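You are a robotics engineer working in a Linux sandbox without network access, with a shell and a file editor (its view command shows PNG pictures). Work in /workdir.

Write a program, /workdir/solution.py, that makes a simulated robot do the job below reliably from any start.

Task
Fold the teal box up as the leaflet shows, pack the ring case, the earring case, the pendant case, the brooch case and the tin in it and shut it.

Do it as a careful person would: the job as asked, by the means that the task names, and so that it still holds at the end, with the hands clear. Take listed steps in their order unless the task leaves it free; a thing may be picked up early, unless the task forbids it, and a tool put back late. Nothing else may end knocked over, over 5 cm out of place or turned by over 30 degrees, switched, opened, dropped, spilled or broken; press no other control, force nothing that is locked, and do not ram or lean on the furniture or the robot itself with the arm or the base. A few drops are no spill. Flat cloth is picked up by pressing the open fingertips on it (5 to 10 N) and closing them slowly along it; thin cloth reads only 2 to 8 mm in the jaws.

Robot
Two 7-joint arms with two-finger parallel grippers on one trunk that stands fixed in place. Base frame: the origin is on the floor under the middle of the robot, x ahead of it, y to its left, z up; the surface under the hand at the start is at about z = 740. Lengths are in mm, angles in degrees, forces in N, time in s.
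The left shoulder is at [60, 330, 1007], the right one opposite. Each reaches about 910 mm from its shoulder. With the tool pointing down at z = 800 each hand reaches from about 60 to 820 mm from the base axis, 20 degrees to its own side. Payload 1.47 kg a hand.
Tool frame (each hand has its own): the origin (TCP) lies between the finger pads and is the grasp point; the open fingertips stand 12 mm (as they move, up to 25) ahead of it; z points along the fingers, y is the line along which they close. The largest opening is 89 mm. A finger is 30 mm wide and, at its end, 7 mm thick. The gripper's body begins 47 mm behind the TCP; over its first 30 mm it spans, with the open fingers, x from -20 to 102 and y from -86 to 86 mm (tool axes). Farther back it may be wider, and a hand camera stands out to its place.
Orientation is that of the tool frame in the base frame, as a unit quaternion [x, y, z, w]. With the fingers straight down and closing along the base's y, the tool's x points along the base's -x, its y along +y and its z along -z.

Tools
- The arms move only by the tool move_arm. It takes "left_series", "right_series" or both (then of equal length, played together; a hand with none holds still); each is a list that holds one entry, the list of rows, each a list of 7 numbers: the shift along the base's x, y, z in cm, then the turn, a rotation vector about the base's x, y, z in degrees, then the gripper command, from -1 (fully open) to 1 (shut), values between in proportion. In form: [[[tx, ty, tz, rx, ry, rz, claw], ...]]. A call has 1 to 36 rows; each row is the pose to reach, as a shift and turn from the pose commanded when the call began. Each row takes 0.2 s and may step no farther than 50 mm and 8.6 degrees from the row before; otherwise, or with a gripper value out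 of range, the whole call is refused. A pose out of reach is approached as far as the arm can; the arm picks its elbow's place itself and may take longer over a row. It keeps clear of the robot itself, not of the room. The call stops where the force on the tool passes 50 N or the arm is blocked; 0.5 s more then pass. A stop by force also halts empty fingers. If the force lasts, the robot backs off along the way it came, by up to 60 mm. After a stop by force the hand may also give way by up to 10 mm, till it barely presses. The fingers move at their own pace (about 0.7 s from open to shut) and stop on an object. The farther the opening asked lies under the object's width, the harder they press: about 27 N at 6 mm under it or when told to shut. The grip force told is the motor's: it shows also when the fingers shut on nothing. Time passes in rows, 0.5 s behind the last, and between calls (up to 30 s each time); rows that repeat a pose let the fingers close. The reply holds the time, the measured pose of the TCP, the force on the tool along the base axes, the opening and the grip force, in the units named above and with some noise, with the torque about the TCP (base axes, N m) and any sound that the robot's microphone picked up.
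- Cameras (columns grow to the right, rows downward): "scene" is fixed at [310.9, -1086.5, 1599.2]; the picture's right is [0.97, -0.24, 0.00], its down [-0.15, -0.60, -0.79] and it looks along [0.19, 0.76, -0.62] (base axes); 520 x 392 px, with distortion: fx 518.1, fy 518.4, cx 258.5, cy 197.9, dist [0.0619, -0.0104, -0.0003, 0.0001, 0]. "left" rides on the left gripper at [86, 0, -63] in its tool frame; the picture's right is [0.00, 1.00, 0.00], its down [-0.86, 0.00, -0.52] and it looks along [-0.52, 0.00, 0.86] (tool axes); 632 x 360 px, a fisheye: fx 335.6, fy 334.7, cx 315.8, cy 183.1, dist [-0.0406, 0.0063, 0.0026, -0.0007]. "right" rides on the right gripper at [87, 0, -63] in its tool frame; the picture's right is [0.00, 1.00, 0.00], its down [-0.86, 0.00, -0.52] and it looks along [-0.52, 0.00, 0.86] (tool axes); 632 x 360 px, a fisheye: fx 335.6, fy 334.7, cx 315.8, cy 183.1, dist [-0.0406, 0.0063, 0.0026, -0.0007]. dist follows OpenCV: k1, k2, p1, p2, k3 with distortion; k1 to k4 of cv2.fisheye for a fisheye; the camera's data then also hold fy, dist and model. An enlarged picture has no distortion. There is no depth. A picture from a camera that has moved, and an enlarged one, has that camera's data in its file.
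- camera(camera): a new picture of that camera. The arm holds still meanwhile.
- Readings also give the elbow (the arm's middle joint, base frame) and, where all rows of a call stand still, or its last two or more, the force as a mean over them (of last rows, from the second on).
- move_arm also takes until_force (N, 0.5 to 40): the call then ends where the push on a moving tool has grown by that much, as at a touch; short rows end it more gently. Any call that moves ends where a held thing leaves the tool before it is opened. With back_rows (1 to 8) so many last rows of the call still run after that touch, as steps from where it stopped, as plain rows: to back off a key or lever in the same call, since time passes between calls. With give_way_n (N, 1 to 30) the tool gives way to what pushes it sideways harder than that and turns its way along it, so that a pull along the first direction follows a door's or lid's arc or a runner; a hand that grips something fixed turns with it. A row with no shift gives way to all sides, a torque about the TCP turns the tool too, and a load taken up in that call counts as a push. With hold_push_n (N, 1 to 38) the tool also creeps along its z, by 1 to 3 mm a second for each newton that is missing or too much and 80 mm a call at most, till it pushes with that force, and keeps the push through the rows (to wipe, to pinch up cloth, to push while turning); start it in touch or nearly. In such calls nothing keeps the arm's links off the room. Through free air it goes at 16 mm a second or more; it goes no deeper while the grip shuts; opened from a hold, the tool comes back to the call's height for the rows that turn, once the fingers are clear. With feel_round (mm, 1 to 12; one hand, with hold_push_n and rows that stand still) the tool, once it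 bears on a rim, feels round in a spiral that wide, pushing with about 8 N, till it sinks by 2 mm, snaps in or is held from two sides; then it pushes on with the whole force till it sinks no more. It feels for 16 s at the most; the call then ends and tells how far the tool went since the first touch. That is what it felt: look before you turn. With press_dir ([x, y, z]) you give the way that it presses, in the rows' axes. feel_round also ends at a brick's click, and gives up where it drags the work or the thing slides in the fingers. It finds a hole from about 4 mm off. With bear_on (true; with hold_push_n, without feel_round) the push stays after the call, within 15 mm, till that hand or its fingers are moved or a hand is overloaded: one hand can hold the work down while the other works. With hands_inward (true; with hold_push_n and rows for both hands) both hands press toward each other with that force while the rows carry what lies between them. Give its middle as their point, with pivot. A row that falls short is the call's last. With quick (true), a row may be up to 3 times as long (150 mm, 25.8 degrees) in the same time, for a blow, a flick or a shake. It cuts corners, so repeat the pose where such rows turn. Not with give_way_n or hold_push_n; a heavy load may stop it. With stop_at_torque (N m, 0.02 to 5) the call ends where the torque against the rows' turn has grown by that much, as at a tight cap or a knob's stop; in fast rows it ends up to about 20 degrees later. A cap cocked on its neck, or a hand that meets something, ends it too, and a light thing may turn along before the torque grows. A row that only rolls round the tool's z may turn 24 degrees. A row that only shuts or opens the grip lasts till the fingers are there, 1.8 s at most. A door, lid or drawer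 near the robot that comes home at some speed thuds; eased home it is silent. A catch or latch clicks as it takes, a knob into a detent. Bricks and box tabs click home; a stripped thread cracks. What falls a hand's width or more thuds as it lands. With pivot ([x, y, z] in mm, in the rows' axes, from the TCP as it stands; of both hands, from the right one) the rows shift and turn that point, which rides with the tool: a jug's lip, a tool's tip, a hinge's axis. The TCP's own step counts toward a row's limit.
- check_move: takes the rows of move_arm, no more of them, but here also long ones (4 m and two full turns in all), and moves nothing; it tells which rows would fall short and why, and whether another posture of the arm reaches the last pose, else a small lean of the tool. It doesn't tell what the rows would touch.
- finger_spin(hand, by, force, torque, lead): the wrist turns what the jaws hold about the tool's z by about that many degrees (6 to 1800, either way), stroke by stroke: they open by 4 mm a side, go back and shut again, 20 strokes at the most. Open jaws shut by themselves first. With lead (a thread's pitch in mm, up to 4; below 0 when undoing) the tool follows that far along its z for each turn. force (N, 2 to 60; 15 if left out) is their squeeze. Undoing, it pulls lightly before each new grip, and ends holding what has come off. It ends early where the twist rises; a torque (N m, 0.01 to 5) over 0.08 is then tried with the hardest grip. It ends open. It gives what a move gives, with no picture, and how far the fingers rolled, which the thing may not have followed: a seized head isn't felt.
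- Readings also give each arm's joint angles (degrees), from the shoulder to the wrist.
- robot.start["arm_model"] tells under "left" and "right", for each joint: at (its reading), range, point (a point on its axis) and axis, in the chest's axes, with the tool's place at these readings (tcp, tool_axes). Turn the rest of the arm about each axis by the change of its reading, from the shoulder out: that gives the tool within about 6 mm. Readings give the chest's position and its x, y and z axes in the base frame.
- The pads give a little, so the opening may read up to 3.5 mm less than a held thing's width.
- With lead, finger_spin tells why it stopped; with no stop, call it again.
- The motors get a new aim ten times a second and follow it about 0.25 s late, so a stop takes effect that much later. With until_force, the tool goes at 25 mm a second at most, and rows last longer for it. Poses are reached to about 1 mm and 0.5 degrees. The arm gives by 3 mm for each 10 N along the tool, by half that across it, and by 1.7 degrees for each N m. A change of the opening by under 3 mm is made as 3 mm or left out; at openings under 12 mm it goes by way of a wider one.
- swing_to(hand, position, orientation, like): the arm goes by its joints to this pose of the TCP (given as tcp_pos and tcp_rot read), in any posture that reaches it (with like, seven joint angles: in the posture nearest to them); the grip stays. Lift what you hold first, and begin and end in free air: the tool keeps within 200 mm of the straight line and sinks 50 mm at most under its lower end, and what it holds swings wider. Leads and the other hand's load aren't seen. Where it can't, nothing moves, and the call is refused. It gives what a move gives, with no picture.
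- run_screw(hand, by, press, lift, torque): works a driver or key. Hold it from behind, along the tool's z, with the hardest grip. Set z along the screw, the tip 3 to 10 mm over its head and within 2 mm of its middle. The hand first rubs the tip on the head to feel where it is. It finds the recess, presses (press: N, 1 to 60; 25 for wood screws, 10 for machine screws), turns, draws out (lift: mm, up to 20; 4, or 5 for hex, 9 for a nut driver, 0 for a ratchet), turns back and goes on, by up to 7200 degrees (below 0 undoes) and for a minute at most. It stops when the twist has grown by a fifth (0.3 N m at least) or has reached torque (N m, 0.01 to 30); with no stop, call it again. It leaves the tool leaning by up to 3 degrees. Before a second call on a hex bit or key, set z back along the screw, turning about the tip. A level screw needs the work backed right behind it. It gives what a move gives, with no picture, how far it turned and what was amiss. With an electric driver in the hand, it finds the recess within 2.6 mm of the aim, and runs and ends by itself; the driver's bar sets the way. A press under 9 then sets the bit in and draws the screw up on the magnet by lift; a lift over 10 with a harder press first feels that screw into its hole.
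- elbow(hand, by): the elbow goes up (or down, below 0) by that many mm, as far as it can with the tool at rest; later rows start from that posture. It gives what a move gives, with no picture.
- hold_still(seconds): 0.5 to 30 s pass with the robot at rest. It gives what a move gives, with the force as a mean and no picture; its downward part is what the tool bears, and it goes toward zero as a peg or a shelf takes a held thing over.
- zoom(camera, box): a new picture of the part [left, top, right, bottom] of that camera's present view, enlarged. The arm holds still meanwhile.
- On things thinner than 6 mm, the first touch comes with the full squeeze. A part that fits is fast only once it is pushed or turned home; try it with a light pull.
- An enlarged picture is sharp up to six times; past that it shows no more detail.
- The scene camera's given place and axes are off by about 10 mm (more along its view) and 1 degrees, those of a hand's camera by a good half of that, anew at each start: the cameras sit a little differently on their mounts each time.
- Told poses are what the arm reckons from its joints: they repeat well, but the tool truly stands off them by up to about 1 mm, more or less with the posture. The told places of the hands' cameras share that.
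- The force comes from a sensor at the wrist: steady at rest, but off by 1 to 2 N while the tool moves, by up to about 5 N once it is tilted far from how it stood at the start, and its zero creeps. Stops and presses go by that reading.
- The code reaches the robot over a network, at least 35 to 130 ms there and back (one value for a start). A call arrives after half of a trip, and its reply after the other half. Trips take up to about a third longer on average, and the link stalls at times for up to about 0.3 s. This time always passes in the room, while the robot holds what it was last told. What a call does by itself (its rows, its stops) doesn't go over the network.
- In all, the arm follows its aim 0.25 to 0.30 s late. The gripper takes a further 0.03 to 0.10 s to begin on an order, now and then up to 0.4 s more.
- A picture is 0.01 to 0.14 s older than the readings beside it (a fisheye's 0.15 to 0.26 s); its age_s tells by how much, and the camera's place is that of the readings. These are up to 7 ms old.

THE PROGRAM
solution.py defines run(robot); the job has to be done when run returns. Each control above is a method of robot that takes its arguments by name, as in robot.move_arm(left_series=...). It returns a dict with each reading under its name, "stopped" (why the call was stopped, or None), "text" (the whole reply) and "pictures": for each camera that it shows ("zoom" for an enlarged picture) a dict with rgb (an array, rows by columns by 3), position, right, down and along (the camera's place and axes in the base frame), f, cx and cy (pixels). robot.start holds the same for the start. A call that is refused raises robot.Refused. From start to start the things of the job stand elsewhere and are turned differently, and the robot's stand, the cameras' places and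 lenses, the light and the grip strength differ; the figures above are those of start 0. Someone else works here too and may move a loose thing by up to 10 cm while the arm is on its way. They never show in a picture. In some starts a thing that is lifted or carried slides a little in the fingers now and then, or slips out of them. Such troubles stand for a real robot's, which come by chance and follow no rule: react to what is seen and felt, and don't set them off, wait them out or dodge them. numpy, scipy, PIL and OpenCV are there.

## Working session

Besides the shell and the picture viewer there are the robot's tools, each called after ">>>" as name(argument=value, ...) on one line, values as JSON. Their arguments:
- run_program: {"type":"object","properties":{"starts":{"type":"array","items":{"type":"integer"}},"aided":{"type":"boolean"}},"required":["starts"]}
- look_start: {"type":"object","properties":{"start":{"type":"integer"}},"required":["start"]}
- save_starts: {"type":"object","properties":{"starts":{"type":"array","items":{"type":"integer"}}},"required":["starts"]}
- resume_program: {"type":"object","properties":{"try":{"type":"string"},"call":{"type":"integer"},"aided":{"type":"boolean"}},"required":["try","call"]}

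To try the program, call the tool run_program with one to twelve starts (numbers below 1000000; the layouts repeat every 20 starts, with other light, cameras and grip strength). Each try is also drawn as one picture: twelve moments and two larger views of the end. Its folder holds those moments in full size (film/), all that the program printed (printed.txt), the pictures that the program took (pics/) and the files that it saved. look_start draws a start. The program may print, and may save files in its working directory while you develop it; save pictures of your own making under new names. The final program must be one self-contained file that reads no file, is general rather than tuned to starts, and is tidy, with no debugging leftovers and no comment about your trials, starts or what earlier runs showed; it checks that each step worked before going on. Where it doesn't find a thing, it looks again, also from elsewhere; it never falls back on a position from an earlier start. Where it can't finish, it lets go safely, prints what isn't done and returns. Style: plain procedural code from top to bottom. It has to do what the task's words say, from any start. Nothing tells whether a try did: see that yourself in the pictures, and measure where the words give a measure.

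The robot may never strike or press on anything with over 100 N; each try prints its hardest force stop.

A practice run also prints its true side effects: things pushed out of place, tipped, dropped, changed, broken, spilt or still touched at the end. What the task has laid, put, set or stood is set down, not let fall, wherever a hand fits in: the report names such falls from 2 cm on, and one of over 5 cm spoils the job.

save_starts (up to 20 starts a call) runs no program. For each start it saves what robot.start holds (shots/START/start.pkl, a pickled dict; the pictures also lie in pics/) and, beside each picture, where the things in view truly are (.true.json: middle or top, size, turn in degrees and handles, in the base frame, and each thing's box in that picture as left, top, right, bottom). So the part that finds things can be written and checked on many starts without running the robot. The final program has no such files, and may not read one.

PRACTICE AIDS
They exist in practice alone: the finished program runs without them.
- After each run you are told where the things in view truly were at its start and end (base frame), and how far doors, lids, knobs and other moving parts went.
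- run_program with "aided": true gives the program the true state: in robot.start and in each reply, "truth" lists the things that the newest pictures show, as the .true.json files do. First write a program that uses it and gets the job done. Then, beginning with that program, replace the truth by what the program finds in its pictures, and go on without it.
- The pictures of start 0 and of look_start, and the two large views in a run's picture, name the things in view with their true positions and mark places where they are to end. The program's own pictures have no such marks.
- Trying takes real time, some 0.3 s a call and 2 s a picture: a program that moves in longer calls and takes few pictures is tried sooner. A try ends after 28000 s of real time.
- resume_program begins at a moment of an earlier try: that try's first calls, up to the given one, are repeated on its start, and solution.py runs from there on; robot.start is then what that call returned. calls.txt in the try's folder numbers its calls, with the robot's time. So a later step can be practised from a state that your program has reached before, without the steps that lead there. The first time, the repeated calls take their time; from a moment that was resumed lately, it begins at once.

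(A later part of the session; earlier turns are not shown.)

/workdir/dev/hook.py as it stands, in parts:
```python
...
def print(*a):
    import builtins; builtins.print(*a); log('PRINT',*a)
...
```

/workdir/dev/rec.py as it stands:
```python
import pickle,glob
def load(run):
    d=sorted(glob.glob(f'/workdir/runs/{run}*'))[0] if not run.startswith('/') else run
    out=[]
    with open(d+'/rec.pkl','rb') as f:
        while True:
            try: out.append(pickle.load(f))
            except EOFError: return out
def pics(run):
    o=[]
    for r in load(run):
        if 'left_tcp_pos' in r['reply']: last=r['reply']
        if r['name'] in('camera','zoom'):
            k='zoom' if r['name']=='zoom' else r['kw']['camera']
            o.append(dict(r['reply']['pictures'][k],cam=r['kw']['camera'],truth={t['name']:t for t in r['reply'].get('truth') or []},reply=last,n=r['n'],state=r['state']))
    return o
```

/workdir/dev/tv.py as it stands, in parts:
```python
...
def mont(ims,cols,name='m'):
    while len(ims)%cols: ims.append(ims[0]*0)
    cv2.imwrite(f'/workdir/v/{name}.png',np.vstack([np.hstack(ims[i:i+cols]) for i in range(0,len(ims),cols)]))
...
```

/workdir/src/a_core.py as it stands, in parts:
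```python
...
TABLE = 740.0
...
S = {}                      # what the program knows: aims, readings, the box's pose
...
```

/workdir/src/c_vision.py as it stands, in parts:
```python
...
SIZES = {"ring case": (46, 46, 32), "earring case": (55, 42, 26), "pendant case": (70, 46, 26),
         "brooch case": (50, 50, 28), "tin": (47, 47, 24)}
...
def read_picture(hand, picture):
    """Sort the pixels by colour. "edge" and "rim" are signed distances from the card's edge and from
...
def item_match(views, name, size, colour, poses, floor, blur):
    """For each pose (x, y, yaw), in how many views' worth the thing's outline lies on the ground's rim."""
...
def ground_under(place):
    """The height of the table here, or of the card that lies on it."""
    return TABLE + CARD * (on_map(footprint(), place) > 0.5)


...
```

```bash
cd /workdir; cat src/f_pack.py src/g_run.py
```

```text
# ---------------------------------------------------------------- packing
# A grasp is the hand, its axes, the width between the jaws and the fingertips' place from the thing's foot.

SLOTS = {"ring case": (-63, 26, 1), "earring case": (0, 28, 1), "pendant case": (39, -39, 0),
         "brooch case": (-48, -38, 0), "tin": (63, 26, 1)}      # u, v, and which of these the jaws close along
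FREE_FLOOR = vec((-89, -76), (89, 58))
BITE = 13                   # how far below a thing's top the fingertips reach


def rectangle(x0, x1, y0, y1, z):
    return rim([(x0, y0), (x1, y0), (x1, y1), (x0, y1)], 7) * (1, 1, 0) + (0, 0, z)


def hand_points(gap):
    """Points on the hand's outside, in its own axes from between the fingertips."""
    half = np.vstack([rectangle(-15, 15, gap / 2, gap / 2 + out, -back)
                      for out, back in ((7, 0), (14, 10), (14, 26), (14, 43), (28, 52), (41, 60))]
                     + [rectangle(-37, 37, 0, 55, -64), rectangle(75, 112, 0, 25, -62), rectangle(-45, 45, 0, 45, -150)])
    return np.vstack([half, half * (1, -1, 1)])


def clearance(points, name):
    """For each set of points, how far it keeps from the box's walls, the clutter and all things but this one."""
    blocks = [(*S["items"][item], S["sizes"][item], ground_under(S["items"][item])) for item in S["items"].keys() - {name}]
    for panel, (R, shift_) in panel_frames(S["angles"]).items():
        corners = RIMS[panel] @ R.T + shift_
        low, high = corners.min(axis=0) - CARD / 2, corners.max(axis=0) + CARD / 2
        if high[2] > 10:
            blocks.append((*to_base((low + high) / 2)[:2], S["box"][2], (*(high - low)[:2], high[2]), TABLE))
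    room = on_map(room_round(S["clutter"]), points, 99) + np.maximum(points[..., 2] - TABLE - 30, 0) / 2
    for x, y, yaw, size, floor in blocks:
        offset = (points[..., 0] - x + 1j * (points[..., 1] - y)) / complex(*cs(yaw))
        room = np.minimum(room, np.maximum.reduce([abs(offset.real) - size[0] / 2, abs(offset.imag) - size[1] / 2,
                                                   points[..., 2] - floor - size[2]]))
    return room.min(axis=-1)


def grasp_cost(name, feet, grasp):
    """How hard it is to have this grasp with the thing's foot at each of these points."""
    hand, axes, width, offset = grasp
    room = clearance((feet + offset)[:, None] + hand_points(width + 16) @ axes.T, name)
    position = feet + offset - 25 * axes[:, 2]
    return (30 * np.maximum(3 - room, 0) + 2 * np.maximum(10 - room, 0) + abs(wrist_roll(hand, position, axes)) / 40
            + 3 * np.maximum(strain(hand, position, axes), strain(hand, position + 130 * UP, axes)))


def foot(name):
    return vec(*S["items"][name][:2], ground_under(S["items"][name]))


def fits_slot(name, grasp):
    return grasp[1][2, 2] < -0.999 and grasp[2] == S["sizes"][name][SLOTS[name][2]]


def hand_for(name):
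    return "left" if S["items"][name][1] > 0 else "right"


def choose_grasp(name):
    """The best way to take a thing, if possible one that also sets it into the box, and its cost."""
    hand, yaw, size = hand_for(name), S["items"][name][2], S["sizes"][name]
    options = []
    for spin in range(0, 360, 30 if name == "tin" else 90):
        for lean in (0, 14, 28, 42):
            camera, slant = heading(yaw + spin), cs(lean)[1]
            axes = frame(slant * camera - cs(lean)[0] * UP, camera)
            grasp = hand, axes, size[spin % 180 == 0], 6 * slant * camera + max(size[2] - BITE, 5 + 15 * slant) * UP
            cost = grasp_cost(name, foot(name)[None], grasp)[0] + lean / 3 + 25 * (not fits_slot(name, grasp))
            options.append((cost + 3 * abs(axes - S["aim"][hand][1]).max(), grasp))
    cost, grasp = min(options, key=lambda option: option[0])
    log('  grasp', name, hand, 'cost', cost, 'fingers', grasp[1][:, 2] * 100, 'camera', bearing(grasp[1][:, 0]), grasp[2])
    return cost, grasp


def grasp_pose(place, grasp, above, gap):
    _, axes, width, offset = grasp
    return place + offset + above * UP - finger_length(width) * axes[:, 2], axes, gap


def holding(grasp):
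    return abs(opening(grasp[0]) - grasp[2] + 1) < 5


def search_item(name):
    """Look for a thing all over the table; it may have fallen on its side."""
    for height in (1080, 1020):
        if find_items(survey(height), [name], 1.2, fallen=True):
            return
    raise Failed(f"the {name} was not found")


def pick(name):
    """Take a thing off the table. Returns the grasp, or None if it is not in the fingers."""
    for _ in range(5):
        hand, axes, width, _ = grasp = choose_grasp(name)[1]
        stand_back(other(hand))
        travel(hand, grasp_pose(foot(name), grasp, 80, width + 16))
        before = foot(name)
        views = [look(hand)]
        if not find_items(views, [name], 0.55, reach=150):
            return None
        S["clutter"] &= grow(table_map(views, "wood") == 0, 1)
        grasp = choose_grasp(name)[1]
        if grasp[0] == hand and np.linalg.norm(foot(name) - before) < 15 and abs(grasp[1] - axes).max() < 0.22:
            break
    else:
        return None
    move(hand, grasp_pose(foot(name), grasp, 45, width + 16))
    tare(hand)
    if move(hand, grasp_pose(foot(name), grasp, 0, None), step=5, until_force=6):
        set_gap(hand, width - 8)
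        log('  gripped', opening(hand), force(hand))
        if holding(grasp) and shift(hand, 30 * UP) and holding(grasp):
            S["carried"] = name, grasp
            return grasp
        move(hand, grasp_pose(foot(name), grasp, 1, None), step=5, until_force=6)
        set_gap(hand, width + 16)
    shift(hand, 90 * UP)
    return None


def carry_over(place, grasp):
    """Carry the thing steadily to above that place, just high enough to clear the walls."""
    hand = grasp[0]
    (p0, R0, _), (p1, R1, _) = S["aim"][hand], grasp_pose(place, grasp, 78, None)
    spin = wrist_roll(hand, p1, R1) - wrist_roll(hand, p0, R0)
    spin += wrap(bearing(R1[:, 0]) - bearing(R0[:, 0]) - spin)
    middle = (p0 + p1) / 2 - (abs(p1[0] - p0[0]) / 4, 0, 0)
    move(hand, (vec(*p0[:2], p1[2]), None, None), (vec(*middle[:2], p1[2]), turn(spin / 2 * UP) @ R0, None), (p1, R1, None), step=22)


def set_down(name, place, grasp, early=14):
    """Set the thing down there. Returns False if it slipped out, or met something more than early above its place."""
    hand, axes, width, _ = grasp
    if holding(grasp):
        carry_over(place, grasp)
    if holding(grasp):
        tare(hand)
        move(hand, grasp_pose(place, grasp, -1.5, None), step=5, until_force=6)
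    off, kept = measured(hand)[0] - grasp_pose(place, grasp, 0, None)[0], holding(grasp)
    log('  set', name, tip(hand), off, opening(hand), force(hand))
    if kept and off[2] > early:
        shift(hand, (78 - off[2]) * UP)
        return False
    S["items"][name] = vec(*(place + off)[:2], bearing(axes[:, 0 if width == S["sizes"][name][1] else 1]))
    set_gap(hand, width + 5)
    del S["carried"]
    shift(hand, max(125 - off[2], 30) * UP)
    return kept


def free_spot(name, grasp):
    """A place on the table near the thing, with room all round and easy to reach."""
    hand, spots = grasp[0], CELLS[::3, ::3].reshape(-1, 3)
    room = room_round(S["clutter"] | ~S["table"] | footprint() | item_cells(S["items"].keys() - {name}))
    cost = (np.linalg.norm(spots - foot(name), axis=1) / 25 + short_of(room, spots, 90)
            + short_of(room_round(S["clutter"]), spots, 135)
            + np.maximum(abs(stretch(hand, spots, -UP) - 470) - 130, 0) + np.maximum(-SIDE[hand] * spots[:, 1], 0))
    best = np.argsort(cost)[:150]
    return spots[best[np.argmin(cost[best] + grasp_cost(name, spots[best], grasp))]]


def free_slot(name, grasp):
    """The place nearest to the thing's slot where it and the fingers fit into the box, and the grasp turned for it."""
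    (hand, _, width, offset), size = grasp, S["sizes"][name]
    depth = size[0] + size[1] - width
    points = np.vstack([hand_points(width + 5), *[rectangle(-k * depth / 2, k * depth / 2, -k * width / 2, k * width / 2, offset[2])
                                                  for k in (0.4, 1)]])
    options = []
    for closing, (camera, half) in enumerate(((V, (width / 2, depth / 2)), (U, (depth / 2, width / 2)))):
        spots = np.mgrid[-150:151:3, -120:121:3].reshape(2, -1).T + SLOTS[name][:2]
        spots = spots[np.all((spots - half >= FREE_FLOOR[0]) & (spots + half <= FREE_FLOOR[1]), axis=1)]
        places = to_base(np.c_[spots, np.full(len(spots), CARD)])
        for way in (camera, -camera):
            axes = frame(-UP, along(way))
            room = clearance((places + offset)[:, None] + points @ axes.T, name)
            cost = (np.linalg.norm(spots - SLOTS[name][:2], axis=1) + 12 * np.maximum(4 - room, 0) + 40 * (closing != SLOTS[name][2])
                    + strain(hand, places + offset, axes) + abs(wrist_roll(hand, places, axes)) / 30)
            options.append((cost.min(), room[cost.argmin()], places[cost.argmin()], (hand, axes, width, offset)))
    _, room, place, grasp = min(options, key=lambda option: option[0])
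    log('  slot', name, to_box(place), 'room', room)
    if room < -1:
        raise Failed(f"there is no room for the {name} in the box")
    return place, grasp


def overhang(name):
    """How far a thing reaches beyond the part of the floor that the lid's flap and wings leave free."""
    points = item_outline(name, S["sizes"][name])[0] * complex(*cs(S["items"][name][2]))
    placed = to_box(foot(name) + np.c_[points.real, points.imag, 0 * points.real])[:, :2]
    return max((FREE_FLOOR[0] - placed).max(), (placed - FREE_FLOOR[1]).max())


def near(pose, other_pose):
    return np.linalg.norm((pose - other_pose)[:2]) < 12 and abs(wrap(4 * (pose[2] - other_pose[2]))) < 4 * 15


def put_aside():
    """Set what is in the fingers down on the table."""
    name, grasp = S["carried"]
    return set_down(name, free_spot(name, grasp), grasp, 30)


def drag(name):
    """With the fingertips on its top, slide a thing away from the box's walls."""
    hand, top = hand_for(name), to_box(foot(name)) + S["sizes"][name][2] * UP
    attitude = leaning(0, 0, U)
    stand_back(other(hand))
    travel(hand, at((*top[:2], HOVER), attitude))
    if not move(hand, at(top - 6 * UP, attitude), step=5, until_force=5):
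        bear(hand, 7 * UP, 2)
        nudge(hand, 28 * unit((*(vec(*SLOTS[name][:2]) / 2 - top[:2]), 0)), step=5)
    let_go(hand)


def set_in_box(name, grasp):
    """Set the carried thing into its slot. Returns whether that went well."""
    for attempt in range(3):
        carry_over(*free_slot(name, grasp))
        find_items(locate(), S["packed"] if attempt else [], 0.7, reach=40)
        place, grasp = free_slot(name, grasp)
        if set_down(name, place, grasp):
            return True
        if "carried" not in S:
            break
    return False


def pack(name):
    """Put a thing into its slot. One that lies awkwardly is first moved to a free spot; one that has
    fallen into the box is put right if the fingers get round it or if it is in the lid's way."""
    if name not in S["items"]:
        search_item(name)
    for _ in range(8):
        hemmed_in = overhang(name) < 30 and choose_grasp(name)[0] > 110
        if hemmed_in and overhang(name) < 5:
            return
        grasp = drag(name) if hemmed_in else pick(name)
        placed = grasp and fits_slot(name, grasp) and set_in_box(name, grasp)
        aside = "carried" in S and put_aside()
        if "carried" in S:
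            raise Failed(f"there is nowhere to set the {name} down")
        pose = S["items"][name]
        if not ((placed or aside) and find_items([look(hand) for hand in SIDE], [name], 0.55, reach=150)):
            search_item(name)
        if placed and near(S["items"][name], pose):
            S["items"][name] = pose
            return
    raise Failed(f"the {name} could not be put into the box")


# ---------------------------------------------------------------- shutting

BRACE = leaning(0, -1.2, U)
BACK_CREASE = vec(0, -81.5, 1.5)
LID_FOLDS = [{"back wall": wall, "lid": lid} for wall in (0, 15, 30, 50, 70, 88) for lid in (0, 20, 40, 55, 70, 80)]


def behind_lid(wall, lid, radius, away=0):
    """The back hand's fingertips at the lid's outer face, this far from its crease, with these folds."""
    angle, lean = wall + lid, np.clip(155 - wall - lid, 0, 35)
    point = BACK_CREASE + WALL * ray(-V, wall) + radius * ray(-V, angle) + (1.5 + away) * ray(-V, angle - 90)
    return at(point + 15 * ray(-V, -lean), leaning(0, np.tan(np.radians(lean)), -V))


def lift_lid():
    """Lift the lid and the back wall as one, by the corner where the flap stands up, till the fingertips get
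    behind it. While they are caught on the corner they keep to its arc, since a push would buckle the lid."""
    hand, attitude = S["back"], leaning(0, -0.07, -V)
    for first in (0, 4, 4):
        length = BACK_CREASE[1] - FLAP_HINGE + 1.5
        reach_edge(hand, BACK_CREASE - (length + 30) * V, -V, attitude)
        free = 0
        if seat(hand, BACK_CREASE - length * V, -V, attitude, 6.5):
            centre = S["aim"][hand][0] - along(length * ray(-V, first))
            for angle in (10, 20, 31, 42, 50, 57, 63, 68, 72):
                move(hand, (centre + along(length * ray(-V, angle)), None, None), step=20)
                push = force(hand) @ ray(-V, angle)
                log('  lift', angle, length, push, -force(hand) @ ray(-V, angle + 90)); peek()
                length += np.clip(0.6 * (push - 3), -0.5 if angle < 40 else -2.5, 2)
                free = free + 1 if push < 1.5 else 0
            if free >= 4:
                return
            move(hand, *[(centre + along((length + out) * ray(-V, angle)), None, None) for out, angle in (
                (25, 70), (60, 55), (75, 35))], step=20)
        let_go(hand)
        locate(LID_FOLDS)
    raise Failed("the fingers did not get behind the lid")


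def sweep_lid():
    """Stand the back wall up, and then bring the lid over till its flap hangs above the front wall."""
    back, wall, lid = S["back"], S["angles"]["back wall"], S["angles"]["lid"]
    if wall + lid < 40:
        lift_lid()
        path = [(78, 0, 129), (90, 0, 128), (90, 15, 125), (90, 30, 110), (90, 45, 85), (90, 58, 62)]
    else:       # the lid is creased already, so push close to the back wall
        travel(back, behind_lid(wall, lid, 90, 70))
        path = [(wall, lid, 45, 15), *[(angle, min(lid, 58), 45) for angle in np.linspace(wall, 90, 4)]]
    if not move(back, *[behind_lid(*step) for step in (*path, (90, 65, 55))], step=10, until_force=12):
        raise Failed("the lid caught on something")


def shut_lid():
    """Sweep the lid over, tuck its flap in behind the front wall, and press it home."""
    front, back = S["front"], S["back"]

    def on_flap(v, z):
        return at((0, v + 4.5, z - 5.4), BRACE)

    travel(front, at((0, 110, 130), BRACE))
    lower(front, at((0, 105, 32), BRACE))
    move(front, at((0, 88.5, 32), BRACE))
    sweep_lid()
    log('  over', force(back)); peek()
    move(front, on_flap(115, 40), on_flap(115, 130), on_flap(96, 130), on_flap(77, 108), on_flap(69, 100), on_flap(60, 95), step=10)
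    log('  flap', force(front), force(back)); peek()
    for lid, v, z in ((69, 61, 86), (72, 62, 81), (75, 64, 78)):
        move_hands({back: [behind_lid(90, lid, 55)], front: [on_flap(v, z)]})
        log('  tuck', force(front), force(back)); peek()
    move(front, on_flap(90, 95), on_flap(90, 120))
    for lid in (80, 85, 89):
        move(back, behind_lid(90, lid, 55))
        log('  down', force(back)); peek()
        if force(back)[2] > 9:
            raise Failed("the lid caught on something")
    move(front, at((0, 62, 100), leaning(0, -0.6, U)))
    tare(front)
    move(front, at((0, 62, 68), leaning(0, -0.6, U)), step=5, until_force=8)
    let_go(back)
    for load in (6, 16):
        bear(front, load * UP)
    log('  pressed', tip(front), force(front)); peek()
    if not 56 < tip(front)[2] < 67:
        raise Failed("the lid did not come down on the walls")


def shut():
    for _ in range(3):
        try:
            shut_lid()
            pressed = True
        except Failed as trouble:
            print(f"lid: {trouble}")
            pressed = False
        S["stand"] = {S["front"]: 150, S["back"]: 150 if pressed else 370}
        for hand in (S["front"], S["back"]):
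            let_go(hand)
            shift(hand, along((V if hand == S["front"] else -V) * 40) + 40 * UP)
        clear_hands()
        S["angles"].update({"back wall": 88, "lid": 92, "flap": 90})
        locate(LID_FOLDS)
        if pressed and S["angles"]["back wall"] + S["angles"]["lid"] > 174:
            return
    raise Failed("the lid would not stay shut")

# ---------------------------------------------------------------- the job

def survey(height):
    """Look over the table from four places with each hand."""
    move_hands({hand: [(vec(*measured(hand)[0][:2], max(measured(hand)[0][2], 1000)), None, 0)] for hand in SIDE}, step=40)
    for hand, side in SIDE.items():
        swing(hand, vec(400, 330 * side, height + 20), frame(-UP, (0, -side, 0)))
    views = []
    for hand, side in SIDE.items():
        views.append(look(hand))
        for x, y, camera in ((330, 130, (-1, -0.3)), (540, 130, (1, 0)), (480, 260, (0, 1))):
            swing(hand, vec(x, y * side, height), frame(-UP, (camera[0], camera[1] * side, 0)))
            move(hand, (None, None, None))
            views.append(look(hand))
    return views


def find_things():
    for height in (1080, 1140, 1020):
        views = survey(height)
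        if find_blank(views):
            break
    else:
        raise Failed("the teal box was not found")
    S["front"], S["back"] = list(SIDE)[::S["mirror"]]
    map_table(views)
    clear_hands()
    locate()


def fold_sides():
    slide_box(FRONT_WORK, (0, 175))
    for end in ENDS:
        fold(end + " side", 78, fold_side, end)


def fold_ears():
    for wall in ("back", "front"):
        for end in ENDS:
            fold(f"{end} {wall} ear", 60, fold_ear, end, wall)


def fold_front_wall():
    front, back = S["front"], S["back"]
    make_front()
    let_go(back)
    for end in ENDS:
        tuck_ear(back, end)
    stand_back(back)
    move(front, (measured(front)[0] + 2 * UP, None, 25), (None, None, None), (None, None, None))
    let_go(front)
    stand_back(front)
    locate()


def fold_back_wall():
    slide_box(LID_WORK, (0, 15))
    S["stand"][S["back"]] = 370
    raise_back()


def fold_lid():
    for end in ENDS:
        fold(end + " wing", 88, fold_wing, end)
    fold("flap", 52, fold_flap)
    let_go(S["front"])


def pack_things():
    S["stand"][S["front"]] = 280
    clear_hands()
    for name in SLOTS:
        pack(name)
        S["packed"].append(name)
    clear_hands()


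def give_up():
    """Set down what is carried, and take both hands off the box."""
    for hand in SIDE:
        try:
            if "carried" in S and S["carried"][1][0] == hand:
                put_aside()
            elif opening(hand) > 1:
                set_gap(hand, opening(hand) + 12)
            if "box" in S:
                let_go(hand)
        except Failed as trouble:
            print(f"{hand} hand: {trouble}")


def run(robot):
    S.update(robot=robot, reply=robot.start, zero={}, load={}, heard="", items={}, sizes=dict(SIZES), packed=[],
             colours={name: name for name in SIZES},
             mount={hand: np.zeros(6) for hand in SIDE}, stand={hand: 150 for hand in SIDE},
             angles={name: 0.0 for name in list(PANELS)[1:]})
    S["aim"] = {hand: (*measured(hand), opening(hand)) for hand in SIDE}
    steps = [("finding the box", find_things), ("the sides", fold_sides), ("the ears", fold_ears),
             ("the front wall", fold_front_wall), ("the back wall", fold_back_wall), ("the wings and the flap", fold_lid),
             ("packing", pack_things), ("shutting", shut)]
    for index, (_, step) in enumerate(steps):
        try:
            step()
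        except Failed as trouble:
            give_up()
            print(f"Stopped: {trouble}. Not done: {', '.join(title for title, _ in steps[index:])}.")
            return
    print("The box is folded, packed and shut.")
```

```bash
cd /workdir; dev/S 077_start46 'pack tin' '' 200 | head -80; ls runs/077_start46/pics | tail -60 | head -40; cat dev/tv.py; cat dev/hook.py
```

```text
MARK pack tin call 714 t 1172.7 [-9, -15, 8, 142, 3, 53, 74] [17, 12, 26, 114, -6, 55, -53]
 grasp tin right cost 2.3 fingers [ -0. 0. -100.] camera 99.4 47
 item tin 0.5 [ 650.8 -249.8 9.8] ((47, 47, 24), 'tin')
 item tin 4.6 [ 652. -251.4 9.4] ((47, 47, 24), 'tin')
 grasp tin right cost 2.7 fingers [ 0. -0. -100.] camera -80.6 47
 item tin 0.6 [ 652.6 -246.8 9.8] ((47, 47, 24), 'tin')
 grasp tin right cost 2.9 fingers [ 0. -0. -100.] camera -50.2 47
 grasp tin right cost 2.9 fingers [ 0. -0. -100.] camera -50.2 47
 item tin 0.5 [ 648.8 -248. 9.8] ((47, 47, 24), 'tin')
 item tin 4.6 [ 652. -251.2 9.8] ((47, 47, 24), 'tin')
 grasp tin right cost 2.7 fingers [ 0. -0. -100.] camera -80.2 47
 item tin 0.6 [ 653.2 -246.6 9.8] ((47, 47, 24), 'tin')
 grasp tin right cost 2.9 fingers [ 0. -0. -100.] camera -50.2 47
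 grasp tin right cost 2.9 fingers [ 0. -0. -100.] camera -50.2 47
 item tin 0.5 [ 648.6 -248. 9.8] ((47, 47, 24), 'tin')
 item tin 4.6 [ 652. -251.2 9.8] ((47, 47, 24), 'tin')
 grasp tin right cost 2.7 fingers [ 0. -0. -100.] camera -80.2 47
 item tin 0.6 [ 652.6 -246. 9.8] ((47, 47, 24), 'tin')
 grasp tin right cost 2.9 fingers [ 0. -0. -100.] camera -50.2 47
 grasp tin right cost 2.9 fingers [ 0. -0. -100.] camera -50.2 47
 item tin 0.5 [ 652.4 -246.2 9.8] ((47, 47, 24), 'tin')
 item tin 4.7 [ 651.8 -251.2 9.8] ((47, 47, 24), 'tin')
 grasp tin right cost 2.7 fingers [ 0. -0. -100.] camera -80.2 47
 item tin 0.6 [ 652.6 -246.8 9.8] ((47, 47, 24), 'tin')
 grasp tin right cost 2.9 fingers [ 0. -0. -100.] camera -50.2 47
 grasp tin right cost 2.9 fingers [ 0. -0. -100.] camera -50.2 47
 item tin 0.5 [ 648.8 -248.6 9.8] ((47, 47, 24), 'tin')
 item tin 4.6 [ 651.4 -251.2 9.8] ((47, 47, 24), 'tin')
 grasp tin right cost 2.7 fingers [ 0. -0. -100.] camera -80.2 47
 item tin 0.6 [ 652.6 -247.2 9.8] ((47, 47, 24), 'tin')
 grasp tin right cost 2.9 fingers [ 0. -0. -100.] camera -50.2 47
 grasp tin right cost 2.9 fingers [ 0. -0. -100.] camera -50.2 47
 item tin 0.5 [ 648.8 -248. 9.8] ((47, 47, 24), 'tin')
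 item tin 4.6 [ 652. -251.2 9.8] ((47, 47, 24), 'tin')
 grasp tin right cost 2.7 fingers [ 0. -0. -100.] camera -80.2 47
 item tin 0.6 [ 652.6 -247.2 9.8] ((47, 47, 24), 'tin')
 grasp tin right cost 2.9 fingers [ 0. -0. -100.] camera -50.2 47
 grasp tin right cost 2.9 fingers [ 0. -0. -100.] camera -50.2 47
 item tin 0.5 [ 648.2 -248. 9.8] ((47, 47, 24), 'tin')
 item tin 4.6 [ 652. -251.2 9.8] ((47, 47, 24), 'tin')
 grasp tin right cost 2.7 fingers [ 0. -0. -100.] camera -80.2 47
 item tin 0.6 [ 652.6 -247.4 9.8] ((47, 47, 24), 'tin')
 grasp tin right cost 2.9 fingers [ 0. -0. -100.] camera -50.2 47
 grasp tin right cost 2.9 fingers [ 0. -0. -100.] camera -50.2 47
 item tin 0.5 [ 652. -246.2 9.8] ((47, 47, 24), 'tin')
 item tin 4.7 [ 651.8 -250.8 9.8] ((47, 47, 24), 'tin')
MARK give_up call 964 t 1530.0 [8, -10, 1, 109, 0, 81, 99] [7, -10, 2, 109, 0, 81, 99]
PRINT Stopped: the tin could not be put into the box. Not done: packing, shutting.
MARK end call 966 t 1534.4 [8, -10, 1, 108, 0, 82, 99] [7, -10, 2, 108, 0, 82, 99]
904_right.json
904_right.png
908_right.json
908_right.png
912_left.json
912_left.png
915_left.json
915_left.png
918_left.json
918_left.png
921_left.json
921_left.png
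922_right.json
922_right.png
925_right.json
925_right.png
929_right.json
929_right.png
932_right.json
932_right.png
937_right.json
937_right.png
941_right.json
941_right.png
945_left.json
945_left.png
948_left.json
948_left.png
951_left.json
951_left.png
954_left.json
954_left.png
955_right.json
955_right.png
958_right.json
958_right.png
961_right.json
961_right.png
964_right.json
964_right.png
import sys,glob,time; sys.path.insert(0,'/workdir/dev')
from rec import *
for f in sorted(glob.glob('/workdir/src/*.py')): exec(compile(open(f).read(),f,'exec'))
np.set_printoptions(suppress=True,linewidth=200,precision=2)
def fresh(): S.update(mount={h:np.zeros(6) for h in SIDE},angles={n:0.0 for n in list(PANELS)[1:]},mirror=1)
def true_box(T):
    b=T['teal box']; a=b['yaw']-180
    ws=[t for n,t in T.items() if n in('teal box lid','teal box inner wall','teal box lid flap') and abs(t['now'])<1]
    return vec(*b['centre'][:2],wrap(2*a)/2)
def overlay(view,sc=1):
    im=np.ascontiguousarray(view['rgb'][:,:,::-1]); im=cv2.resize(im,None,fx=sc,fy=sc)
    for p in panel_pixels(view,S['box'],S['angles']): 
        if np.abs(p).max()<3000: cv2.circle(im,tuple(np.round(((p+.5)*sc-.5)*8).astype(int).tolist()),6,(0,0,255),-1,cv2.LINE_AA,3)
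    return im
def mont(ims,cols,name='m'):
    while len(ims)%cols: ims.append(ims[0]*0)
    cv2.imwrite(f'/workdir/v/{name}.png',np.vstack([np.hstack(ims[i:i+cols]) for i in range(0,len(ims),cols)]))
def true_flat(T):
    """precise pose from the many rounded pivots of a flat blank"""
    piv={'front wall':(0,81.5),'wall top':(0,139.8),'inner wall':(0,146.5),'back wall':(0,-81.5),'lid':(0,-139.6),'lid flap':(0,-292.7),'left side':(101.5,0),'right side':(-101.5,0),
     'left front ear':(131,78.3),'right front ear':(-131,78.3),'left back ear':(131,-78.3),'right back ear':(-131,-78.3)}
    A=[(0,0)];Bp=[T['teal box']['centre'][:2]]
    for n,p in piv.items():
        t=T.get('teal box '+n)
        if t and abs(t['now'])<2: A.append(p);Bp.append(t['pivot'][:2])
    A=np.array(A)@[1,1j];Bp=np.array(Bp)@[1,1j]; r=np.sum((Bp-Bp.mean())*np.conj(A-A.mean())); r/=abs(r); o=Bp.mean()-r*A.mean()
    return vec(o.real,o.imag,wrap(2*np.degrees(np.angle(r)))/2)
def survey_pics(s):
    return pics([d for r in('039','040','041') for d in glob.glob(f'/workdir/runs/{r}_start{s}')][0])
def survey(s):
    import os
    P=survey_pics(s); fresh(); Vs=[read_picture(p['cam'],p) for p in P[:8]]; T={}
    for p in P: T.update(p['truth'])
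    f=f'/tmp/sv{s}.pkl'
    if os.path.exists(f): S.update(pickle.load(open(f,'rb')))
    else:
        ok=find_blank(Vs); print(s,ok,S["box"]-true_flat(T),fit_box(Vs,{},scales=(1,))); pickle.dump({k:S[k] for k in('box','mount','mirror')},open(f,'wb'))
    return Vs,T


# ======== dev harness
import pickle as _pk, copy as _cp, traceback as _tb, os as _os
np.set_printoptions(suppress=True,linewidth=200,precision=1)
def log(*a):
    with open('log.txt','a') as f: f.write(' '.join(f'{x:.1f}' if isinstance(x,float) else str(x) for x in a)+'\n')
_command=command; _N=[0]; _T={}; TRUST=True
def command(name,**kw):
    aim=dict(S['aim']); r=_command(name,**kw); _N[0]+=1
    rec=dict(n=_N[0],name=name,kw=kw,aim=aim,reply=r,state=_cp.deepcopy({k:v for k,v in S.items() if k in('box','angles','mount','mirror','front','back','items','zero','sizes','load','stand','packed','colours')}))
    if name not in('camera','zoom'): rec['reply']={k:v for k,v in r.items() if k!='pictures'}
    else: _T.update({t['name']:t for t in r.get('truth') or []})
    with open('rec.pkl','ab') as f: _pk.dump(rec,f)
    if r.get('stopped') or 'heard' in r['text'] or 'out of reach' in r['text']: log('   call',_N[0],'t',r['time'],(r.get('stopped') or '')[:60],[l[:150] for l in r['text'].split('\n') if 'heard' in l or 'out of reach' in l])
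    return r
def tname(n,mirror):
    n=n.replace('far','left' if mirror>0 else 'right').replace('near','right' if mirror>0 else 'left').replace('wing','lid wing')
    return 'teal box '+('lid flap' if n=='flap' else n)
def true_state(T,mirror):
    ang={n:T[tname(n,mirror)]['now'] for n in list(PANELS)[1:] if tname(n,mirror) in T}
    b=T.get('teal box')
    if not b: return None,ang
    A=[(0,0)];Bp=[b['centre'][:2]]
    for n,p in {'front wall':(0,81.5),'back wall':(0,-81.5),'far side':(101.5,0),'near side':(-101.5,0),'lid':(0,-139.6),'flap':(0,-292.7)}.items():
        t=T.get(tname(n,mirror))
        if t and (n not in('lid','flap') or abs(ang.get('back wall',9))+abs(ang.get('lid',9))<4): A.append((p[0],p[1]*mirror));Bp.append(t['pivot'][:2])
    if len(A)<3: return vec(*b['centre'][:2],wrap(2*b['yaw'])/2),ang
    A=np.array(A)@[1,1j];Bp=np.array(Bp)@[1,1j]; r=np.sum((Bp-Bp.mean())*np.conj(A-A.mean())); r/=abs(r); o=Bp.mean()-r*A.mean()
    return vec(o.real,o.imag,np.degrees(np.angle(r))),ang
def _ab(n): return ''.join(w[0] for w in n.split())+('w' if n=='near wing' or n=='far wing' else '')
def peek(tag='',cams=('scene',)):
    if not AIDED: return
    _T.clear()
    for c in cams: command('camera',camera=c)
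    p,a=true_state(_T,S['mirror'])
    log('      T',tag,' '.join(f'{_ab(n)}={v:.0f}' for n,v in a.items() if abs(v)>.9),(to_box(vec(*p[:2],TABLE))[:2],round(p[2]-S['box'][2],1),_T['teal box']['tilt']) if p is not None else '')
_locate=locate
def locate(*a,**k):
    _T.clear(); old=dict(S['angles']); v=_locate(*a,**k)
    if AIDED:
        p,ang=true_state(_T,S['mirror'])
        log('  LOC',_N[0],S['box'],'err',S['box']-p if p is not None else None,' '.join(f"{_ab(n)}={t:.0f}/{S['angles'][n]:.0f}" for n,t in ang.items() if abs(t)>.9 or S['angles'][n]))
        if not TRUST:
            if p is not None: S['box']=p
            S['angles']={**old,**{n:(t if abs(t)>3 else 0.0) for n,t in ang.items()}}
    return v
def mark(tag):
    log('MARK',tag,'call',_N[0],'t',S['reply']['time'],*[np.round(S['reply'][h+'_joint angles']).astype(int).tolist() for h in SIDE])
    with open(f'state{_N[0]}.pkl','wb') as f: _pk.dump({k:v for k,v in S.items() if k not in('robot','reply')},f)
def _marked(f):
    def g(*a,**k):
        mark(f.__name__+' '+' '.join(x for x in a if isinstance(x,str))); return f(*a,**k)
    return g
for _n in 'fold_sides fold_ears fold_front_wall lock_front fold_back_wall slide_box fold_side fold_ear tuck_ear pinch_flap pull_up raise_back fold_wing fold_flap pack_things pack shut fold_lid give_up'.split():
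    if _n in globals(): globals()[_n]=_marked(globals()[_n])
_find_items=find_items
def find_items(views,names,*a,**k):
    f=_find_items(views,names,*a,**k)
    for n in f:
        if AIDED and n in _T: log('      err',n,S['items'][n][:2]-_T[n]['centre'][:2],round(wrap(4*(S['items'][n][2]-_T[n]['yaw']))/4,1),'z',_T[n]['centre'][2],'tilt',_T[n].get('tilt'),'box',to_box(vec(*_T[n]['centre']))[:2])
    return f
def print(*a):
    import builtins; builtins.print(*a); log('PRINT',*a)
_run=run
def run(robot):
    global AIDED
    AIDED='truth' in robot.start
    try:
        if 'RESUMES' in globals():
            S.update(robot=robot,reply=robot.start,heard='')
            if 'left_tcp_pos' not in robot.start: _command('hold_still',seconds=.5)
            blob,_N[0],body=min(RESUMES,key=lambda r:sum(np.linalg.norm(_pk.loads(r[0])['aim'][h][0]-measured(h)[0]) for h in SIDE))
            S.update(_pk.loads(blob)); body()
        else: _run(robot)
    except Exception: log(_tb.format_exc()[-700:])
    mark('end')
```

```bash
cd /workdir; cat dev/rec.py; cat > /tmp/a.py <<'E'
exec(open('/workdir/dev/tv.py').read())
log=lambda *a: print(*a)
R=load('077_start46')
ims=[]
for r in R:
    if r['n'] in (937,941):
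        S.update(r['state']); v=read_picture('right',r['reply']['pictures']['right'])
        im=np.ascontiguousarray(v['rgb'][:,:,::-1]); 
        m=im.copy(); m[v['wood']]=(0,100,160); m[v['tin']]=(0,255,255); m[v['teal']]=(160,160,0); m[v['brooch case']]=(255,0,255)
        rr=np.clip(128+v['rim'][::2,::2]*30,0,255).astype(np.uint8)
        ims+= [im,m,cv2.cvtColor(rr,cv2.COLOR_GRAY2BGR)]
mont(ims,3)
E
python3 /tmp/a.py
```

```text
import pickle,glob
def load(run):
    d=sorted(glob.glob(f'/workdir/runs/{run}*'))[0] if not run.startswith('/') else run
    out=[]
    with open(d+'/rec.pkl','rb') as f:
        while True:
            try: out.append(pickle.load(f))
            except EOFError: return out
def pics(run):
    o=[]
    for r in load(run):
        if 'left_tcp_pos' in r['reply']: last=r['reply']
        if r['name'] in('camera','zoom'):
            k='zoom' if r['name']=='zoom' else r['kw']['camera']
            o.append(dict(r['reply']['pictures'][k],cam=r['kw']['camera'],truth={t['name']:t for t in r['reply'].get('truth') or []},reply=last,n=r['n'],state=r['state']))
    return o
```

View /workdir/v/m.png

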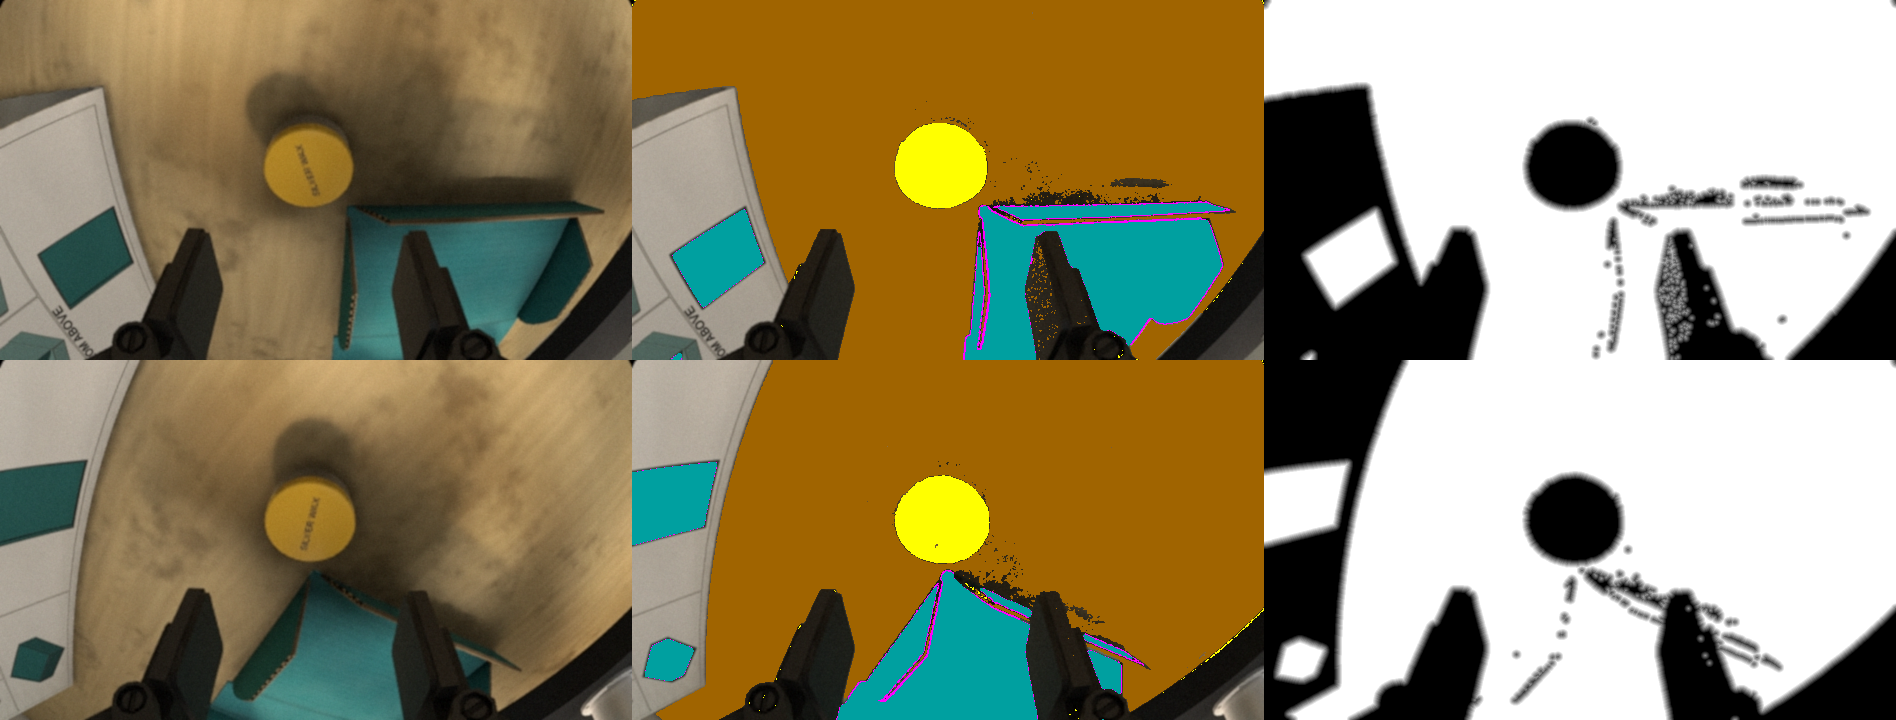

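```bash
cd /workdir; cat > /tmp/a.py <<'E'
exec(open('/workdir/dev/tv.py').read())
log=lambda *a: print(*a)
R=load('077_start46')
for r in R:
    if r['n'] in (937,941):
        S.update(r['state']); v=read_picture('right',r['reply']['pictures']['right'])
        print(S['mount'],S['items']['tin'],v['position'],v['age_s'] if 'age_s' in v else '')
        for d in (43,45,47,49,51):
          out=[]
          for h in (18,20,22,24,26,28,30):
            SIZES['tin']=(d,d,h)
            poses=S['items']['tin']+np.mgrid[-10:11,-10:11,0:1].reshape(3,-1).T*(.7,.7,0)
            m=item_match([v],'tin',SIZES['tin'],'tin',poses,TABLE,2); out.append(m.max())
          print(d,np.round(out,2))
        SIZES['tin']=(47,47,24)
        print(ground_under(S['items']['tin']))
E
python3 /tmp/a.py; python3 - <<'E'
import json,glob
for s in range(20):
    for f in glob.glob(f'/workdir/shots/{s}/pics/*scene.true.json'):
        T=json.load(open(f)); T=T if isinstance(T,list) else T.get('things',T)
        print(s,[(t['name'][:4],t.get('size')) for t in T if t['name'] in('tin','ring case','earring case','pendant case','brooch case')])
E
```

```text
{'left': array([3.59, 4.45, 6.36, 0.35, 0.09, 0.71]), 'right': array([ 5.02,  3.94, -0.85, -0.28, -0.56,  0.14])} [ 652.   -251.2     9.83] [ 666.  -336.4  916.4] 0.194
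43 [0.37 0.39 0.4  0.4  0.42 0.44 0.45]
45 [0.41 0.42 0.44 0.47 0.48 0.5  0.56]
47 [0.46 0.48 0.52 0.57 0.7  0.83 0.94]
49 [0.6  0.72 0.85 0.93 0.98 0.95 0.85]
51 [0.96 0.98 0.95 0.84 0.68 0.56 0.52]
740.0
{'left': array([3.59, 4.45, 6.36, 0.35, 0.09, 0.71]), 'right': array([ 5.02,  3.94, -0.85, -0.28, -0.56,  0.14])} [ 652.6  -247.4     9.83] [ 706.8 -314.   916.8] 0.198
43 [0.35 0.36 0.37 0.38 0.4  0.42 0.43]
45 [0.39 0.4  0.42 0.44 0.46 0.49 0.51]
47 [0.45 0.47 0.5  0.52 0.57 0.67 0.84]
49 [0.52 0.57 0.7  0.84 0.95 0.98 0.95]
51 [0.86 0.96 0.99 0.96 0.85 0.69 0.56]
740.0
0 [('ring', [46.0, 46.0, 32.0]), ('earr', [55.0, 42.0, 26.0]), ('pend', [70.0, 46.0, 26.0]), ('broo', [50.0, 50.0, 28.0]), ('tin', [47.0, 47.0, 24.0])]
1 [('ring', [46.0, 46.0, 32.0]), ('earr', [55.0, 42.0, 26.0]), ('pend', [70.0, 46.0, 26.0]), ('broo', [50.0, 50.0, 28.0]), ('tin', [47.0, 47.0, 24.0])]
2 [('ring', [46.0, 46.0, 32.0]), ('earr', [55.0, 42.0, 26.0]), ('pend', [70.0, 46.0, 26.0]), ('broo', [50.0, 50.0, 28.0]), ('tin', [47.0, 47.0, 24.0])]
3 [('ring', [46.0, 46.0, 32.0]), ('earr', [55.0, 42.0, 26.0]), ('pend', [70.0, 46.0, 26.0]), ('broo', [50.0, 50.0, 28.0]), ('tin', [47.0, 47.0, 24.0])]
4 [('ring', [46.0, 46.0, 32.0]), ('earr', [55.0, 42.0, 26.0]), ('pend', [70.0, 46.0, 26.0]), ('broo', [50.0, 50.0, 28.0]), ('tin', [47.0, 47.0, 24.0])]
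5 [('ring', [46.0, 46.0, 32.0]), ('earr', [55.0, 42.0, 26.0]), ('pend', [70.0, 46.0, 26.0]), ('broo', [50.0, 50.0, 28.0]), ('tin', [47.0, 47.0, 24.0])]
6 [('ring', [46.0, 46.0, 32.0]), ('earr', [55.0, 42.0, 26.0]), ('pend', [70.0, 46.0, 26.0]), ('broo', [50.0, 50.0, 28.0]), ('tin', [47.0, 47.0, 24.0])]
7 [('ring', [46.0, 46.0, 32.0]), ('earr', [55.0, 42.0, 26.0]), ('pend', [70.0, 46.0, 26.0]), ('broo', [50.0, 50.0, 28.0]), ('tin', [47.0, 47.0, 24.0])]
8 [('ring', [46.0, 46.0, 32.0]), ('earr', [55.0, 42.0, 26.0]), ('pend', [70.0, 46.0, 26.0]), ('broo', [50.0, 50.0, 28.0]), ('tin', [47.0, 47.0, 24.0])]
9 [('ring', [46.0, 46.0, 32.0]), ('earr', [55.0, 42.0, 26.0]), ('pend', [70.0, 46.0, 26.0]), ('broo', [50.0, 50.0, 28.0]), ('tin', [47.0, 47.0, 24.0])]
10 [('ring', [46.0, 46.0, 32.0]), ('earr', [55.0, 42.0, 26.0]), ('pend', [70.0, 46.0, 26.0]), ('broo', [50.0, 50.0, 28.0]), ('tin', [47.0, 47.0, 24.0])]
11 [('ring', [46.0, 46.0, 32.0]), ('earr', [55.0, 42.0, 26.0]), ('pend', [70.0, 46.0, 26.0]), ('broo', [50.0, 50.0, 28.0]), ('tin', [47.0, 47.0, 24.0])]
12 [('ring', [46.0, 46.0, 32.0]), ('earr', [55.0, 42.0, 26.0]), ('pend', [70.0, 46.0, 26.0]), ('broo', [50.0, 50.0, 28.0]), ('tin', [47.0, 47.0, 24.0])]
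13 [('ring', [46.0, 46.0, 32.0]), ('earr', [55.0, 42.0, 26.0]), ('pend', [70.0, 46.0, 26.0]), ('broo', [50.0, 50.0, 28.0]), ('tin', [47.0, 47.0, 24.0])]
14 [('ring', [46.0, 46.0, 32.0]), ('earr', [55.0, 42.0, 26.0]), ('pend', [70.0, 46.0, 26.0]), ('broo', [50.0, 50.0, 28.0]), ('tin', [47.0, 47.0, 24.0])]
15 [('ring', [46.0, 46.0, 32.0]), ('earr', [55.0, 42.0, 26.0]), ('pend', [70.0, 46.0, 26.0]), ('broo', [50.0, 50.0, 28.0]), ('tin', [47.0, 47.0, 24.0])]
16 [('ring', [46.0, 46.0, 32.0]), ('earr', [55.0, 42.0, 26.0]), ('pend', [70.0, 46.0, 26.0]), ('broo', [50.0, 50.0, 28.0]), ('tin', [47.0, 47.0, 24.0])]
17 [('ring', [46.0, 46.0, 32.0]), ('earr', [55.0, 42.0, 26.0]), ('pend', [70.0, 46.0, 26.0]), ('broo', [50.0, 50.0, 28.0]), ('tin', [47.0, 47.0, 24.0])]
18 [('ring', [46.0, 46.0, 32.0]), ('earr', [55.0, 42.0, 26.0]), ('pend', [70.0, 46.0, 26.0]), ('broo', [50.0, 50.0, 28.0]), ('tin', [47.0, 47.0, 24.0])]
19 [('ring', [46.0, 46.0, 32.0]), ('earr', [55.0, 42.0, 26.0]), ('pend', [70.0, 46.0, 26.0]), ('broo', [50.0, 50.0, 28.0]), ('tin', [47.0, 47.0, 24.0])]
```

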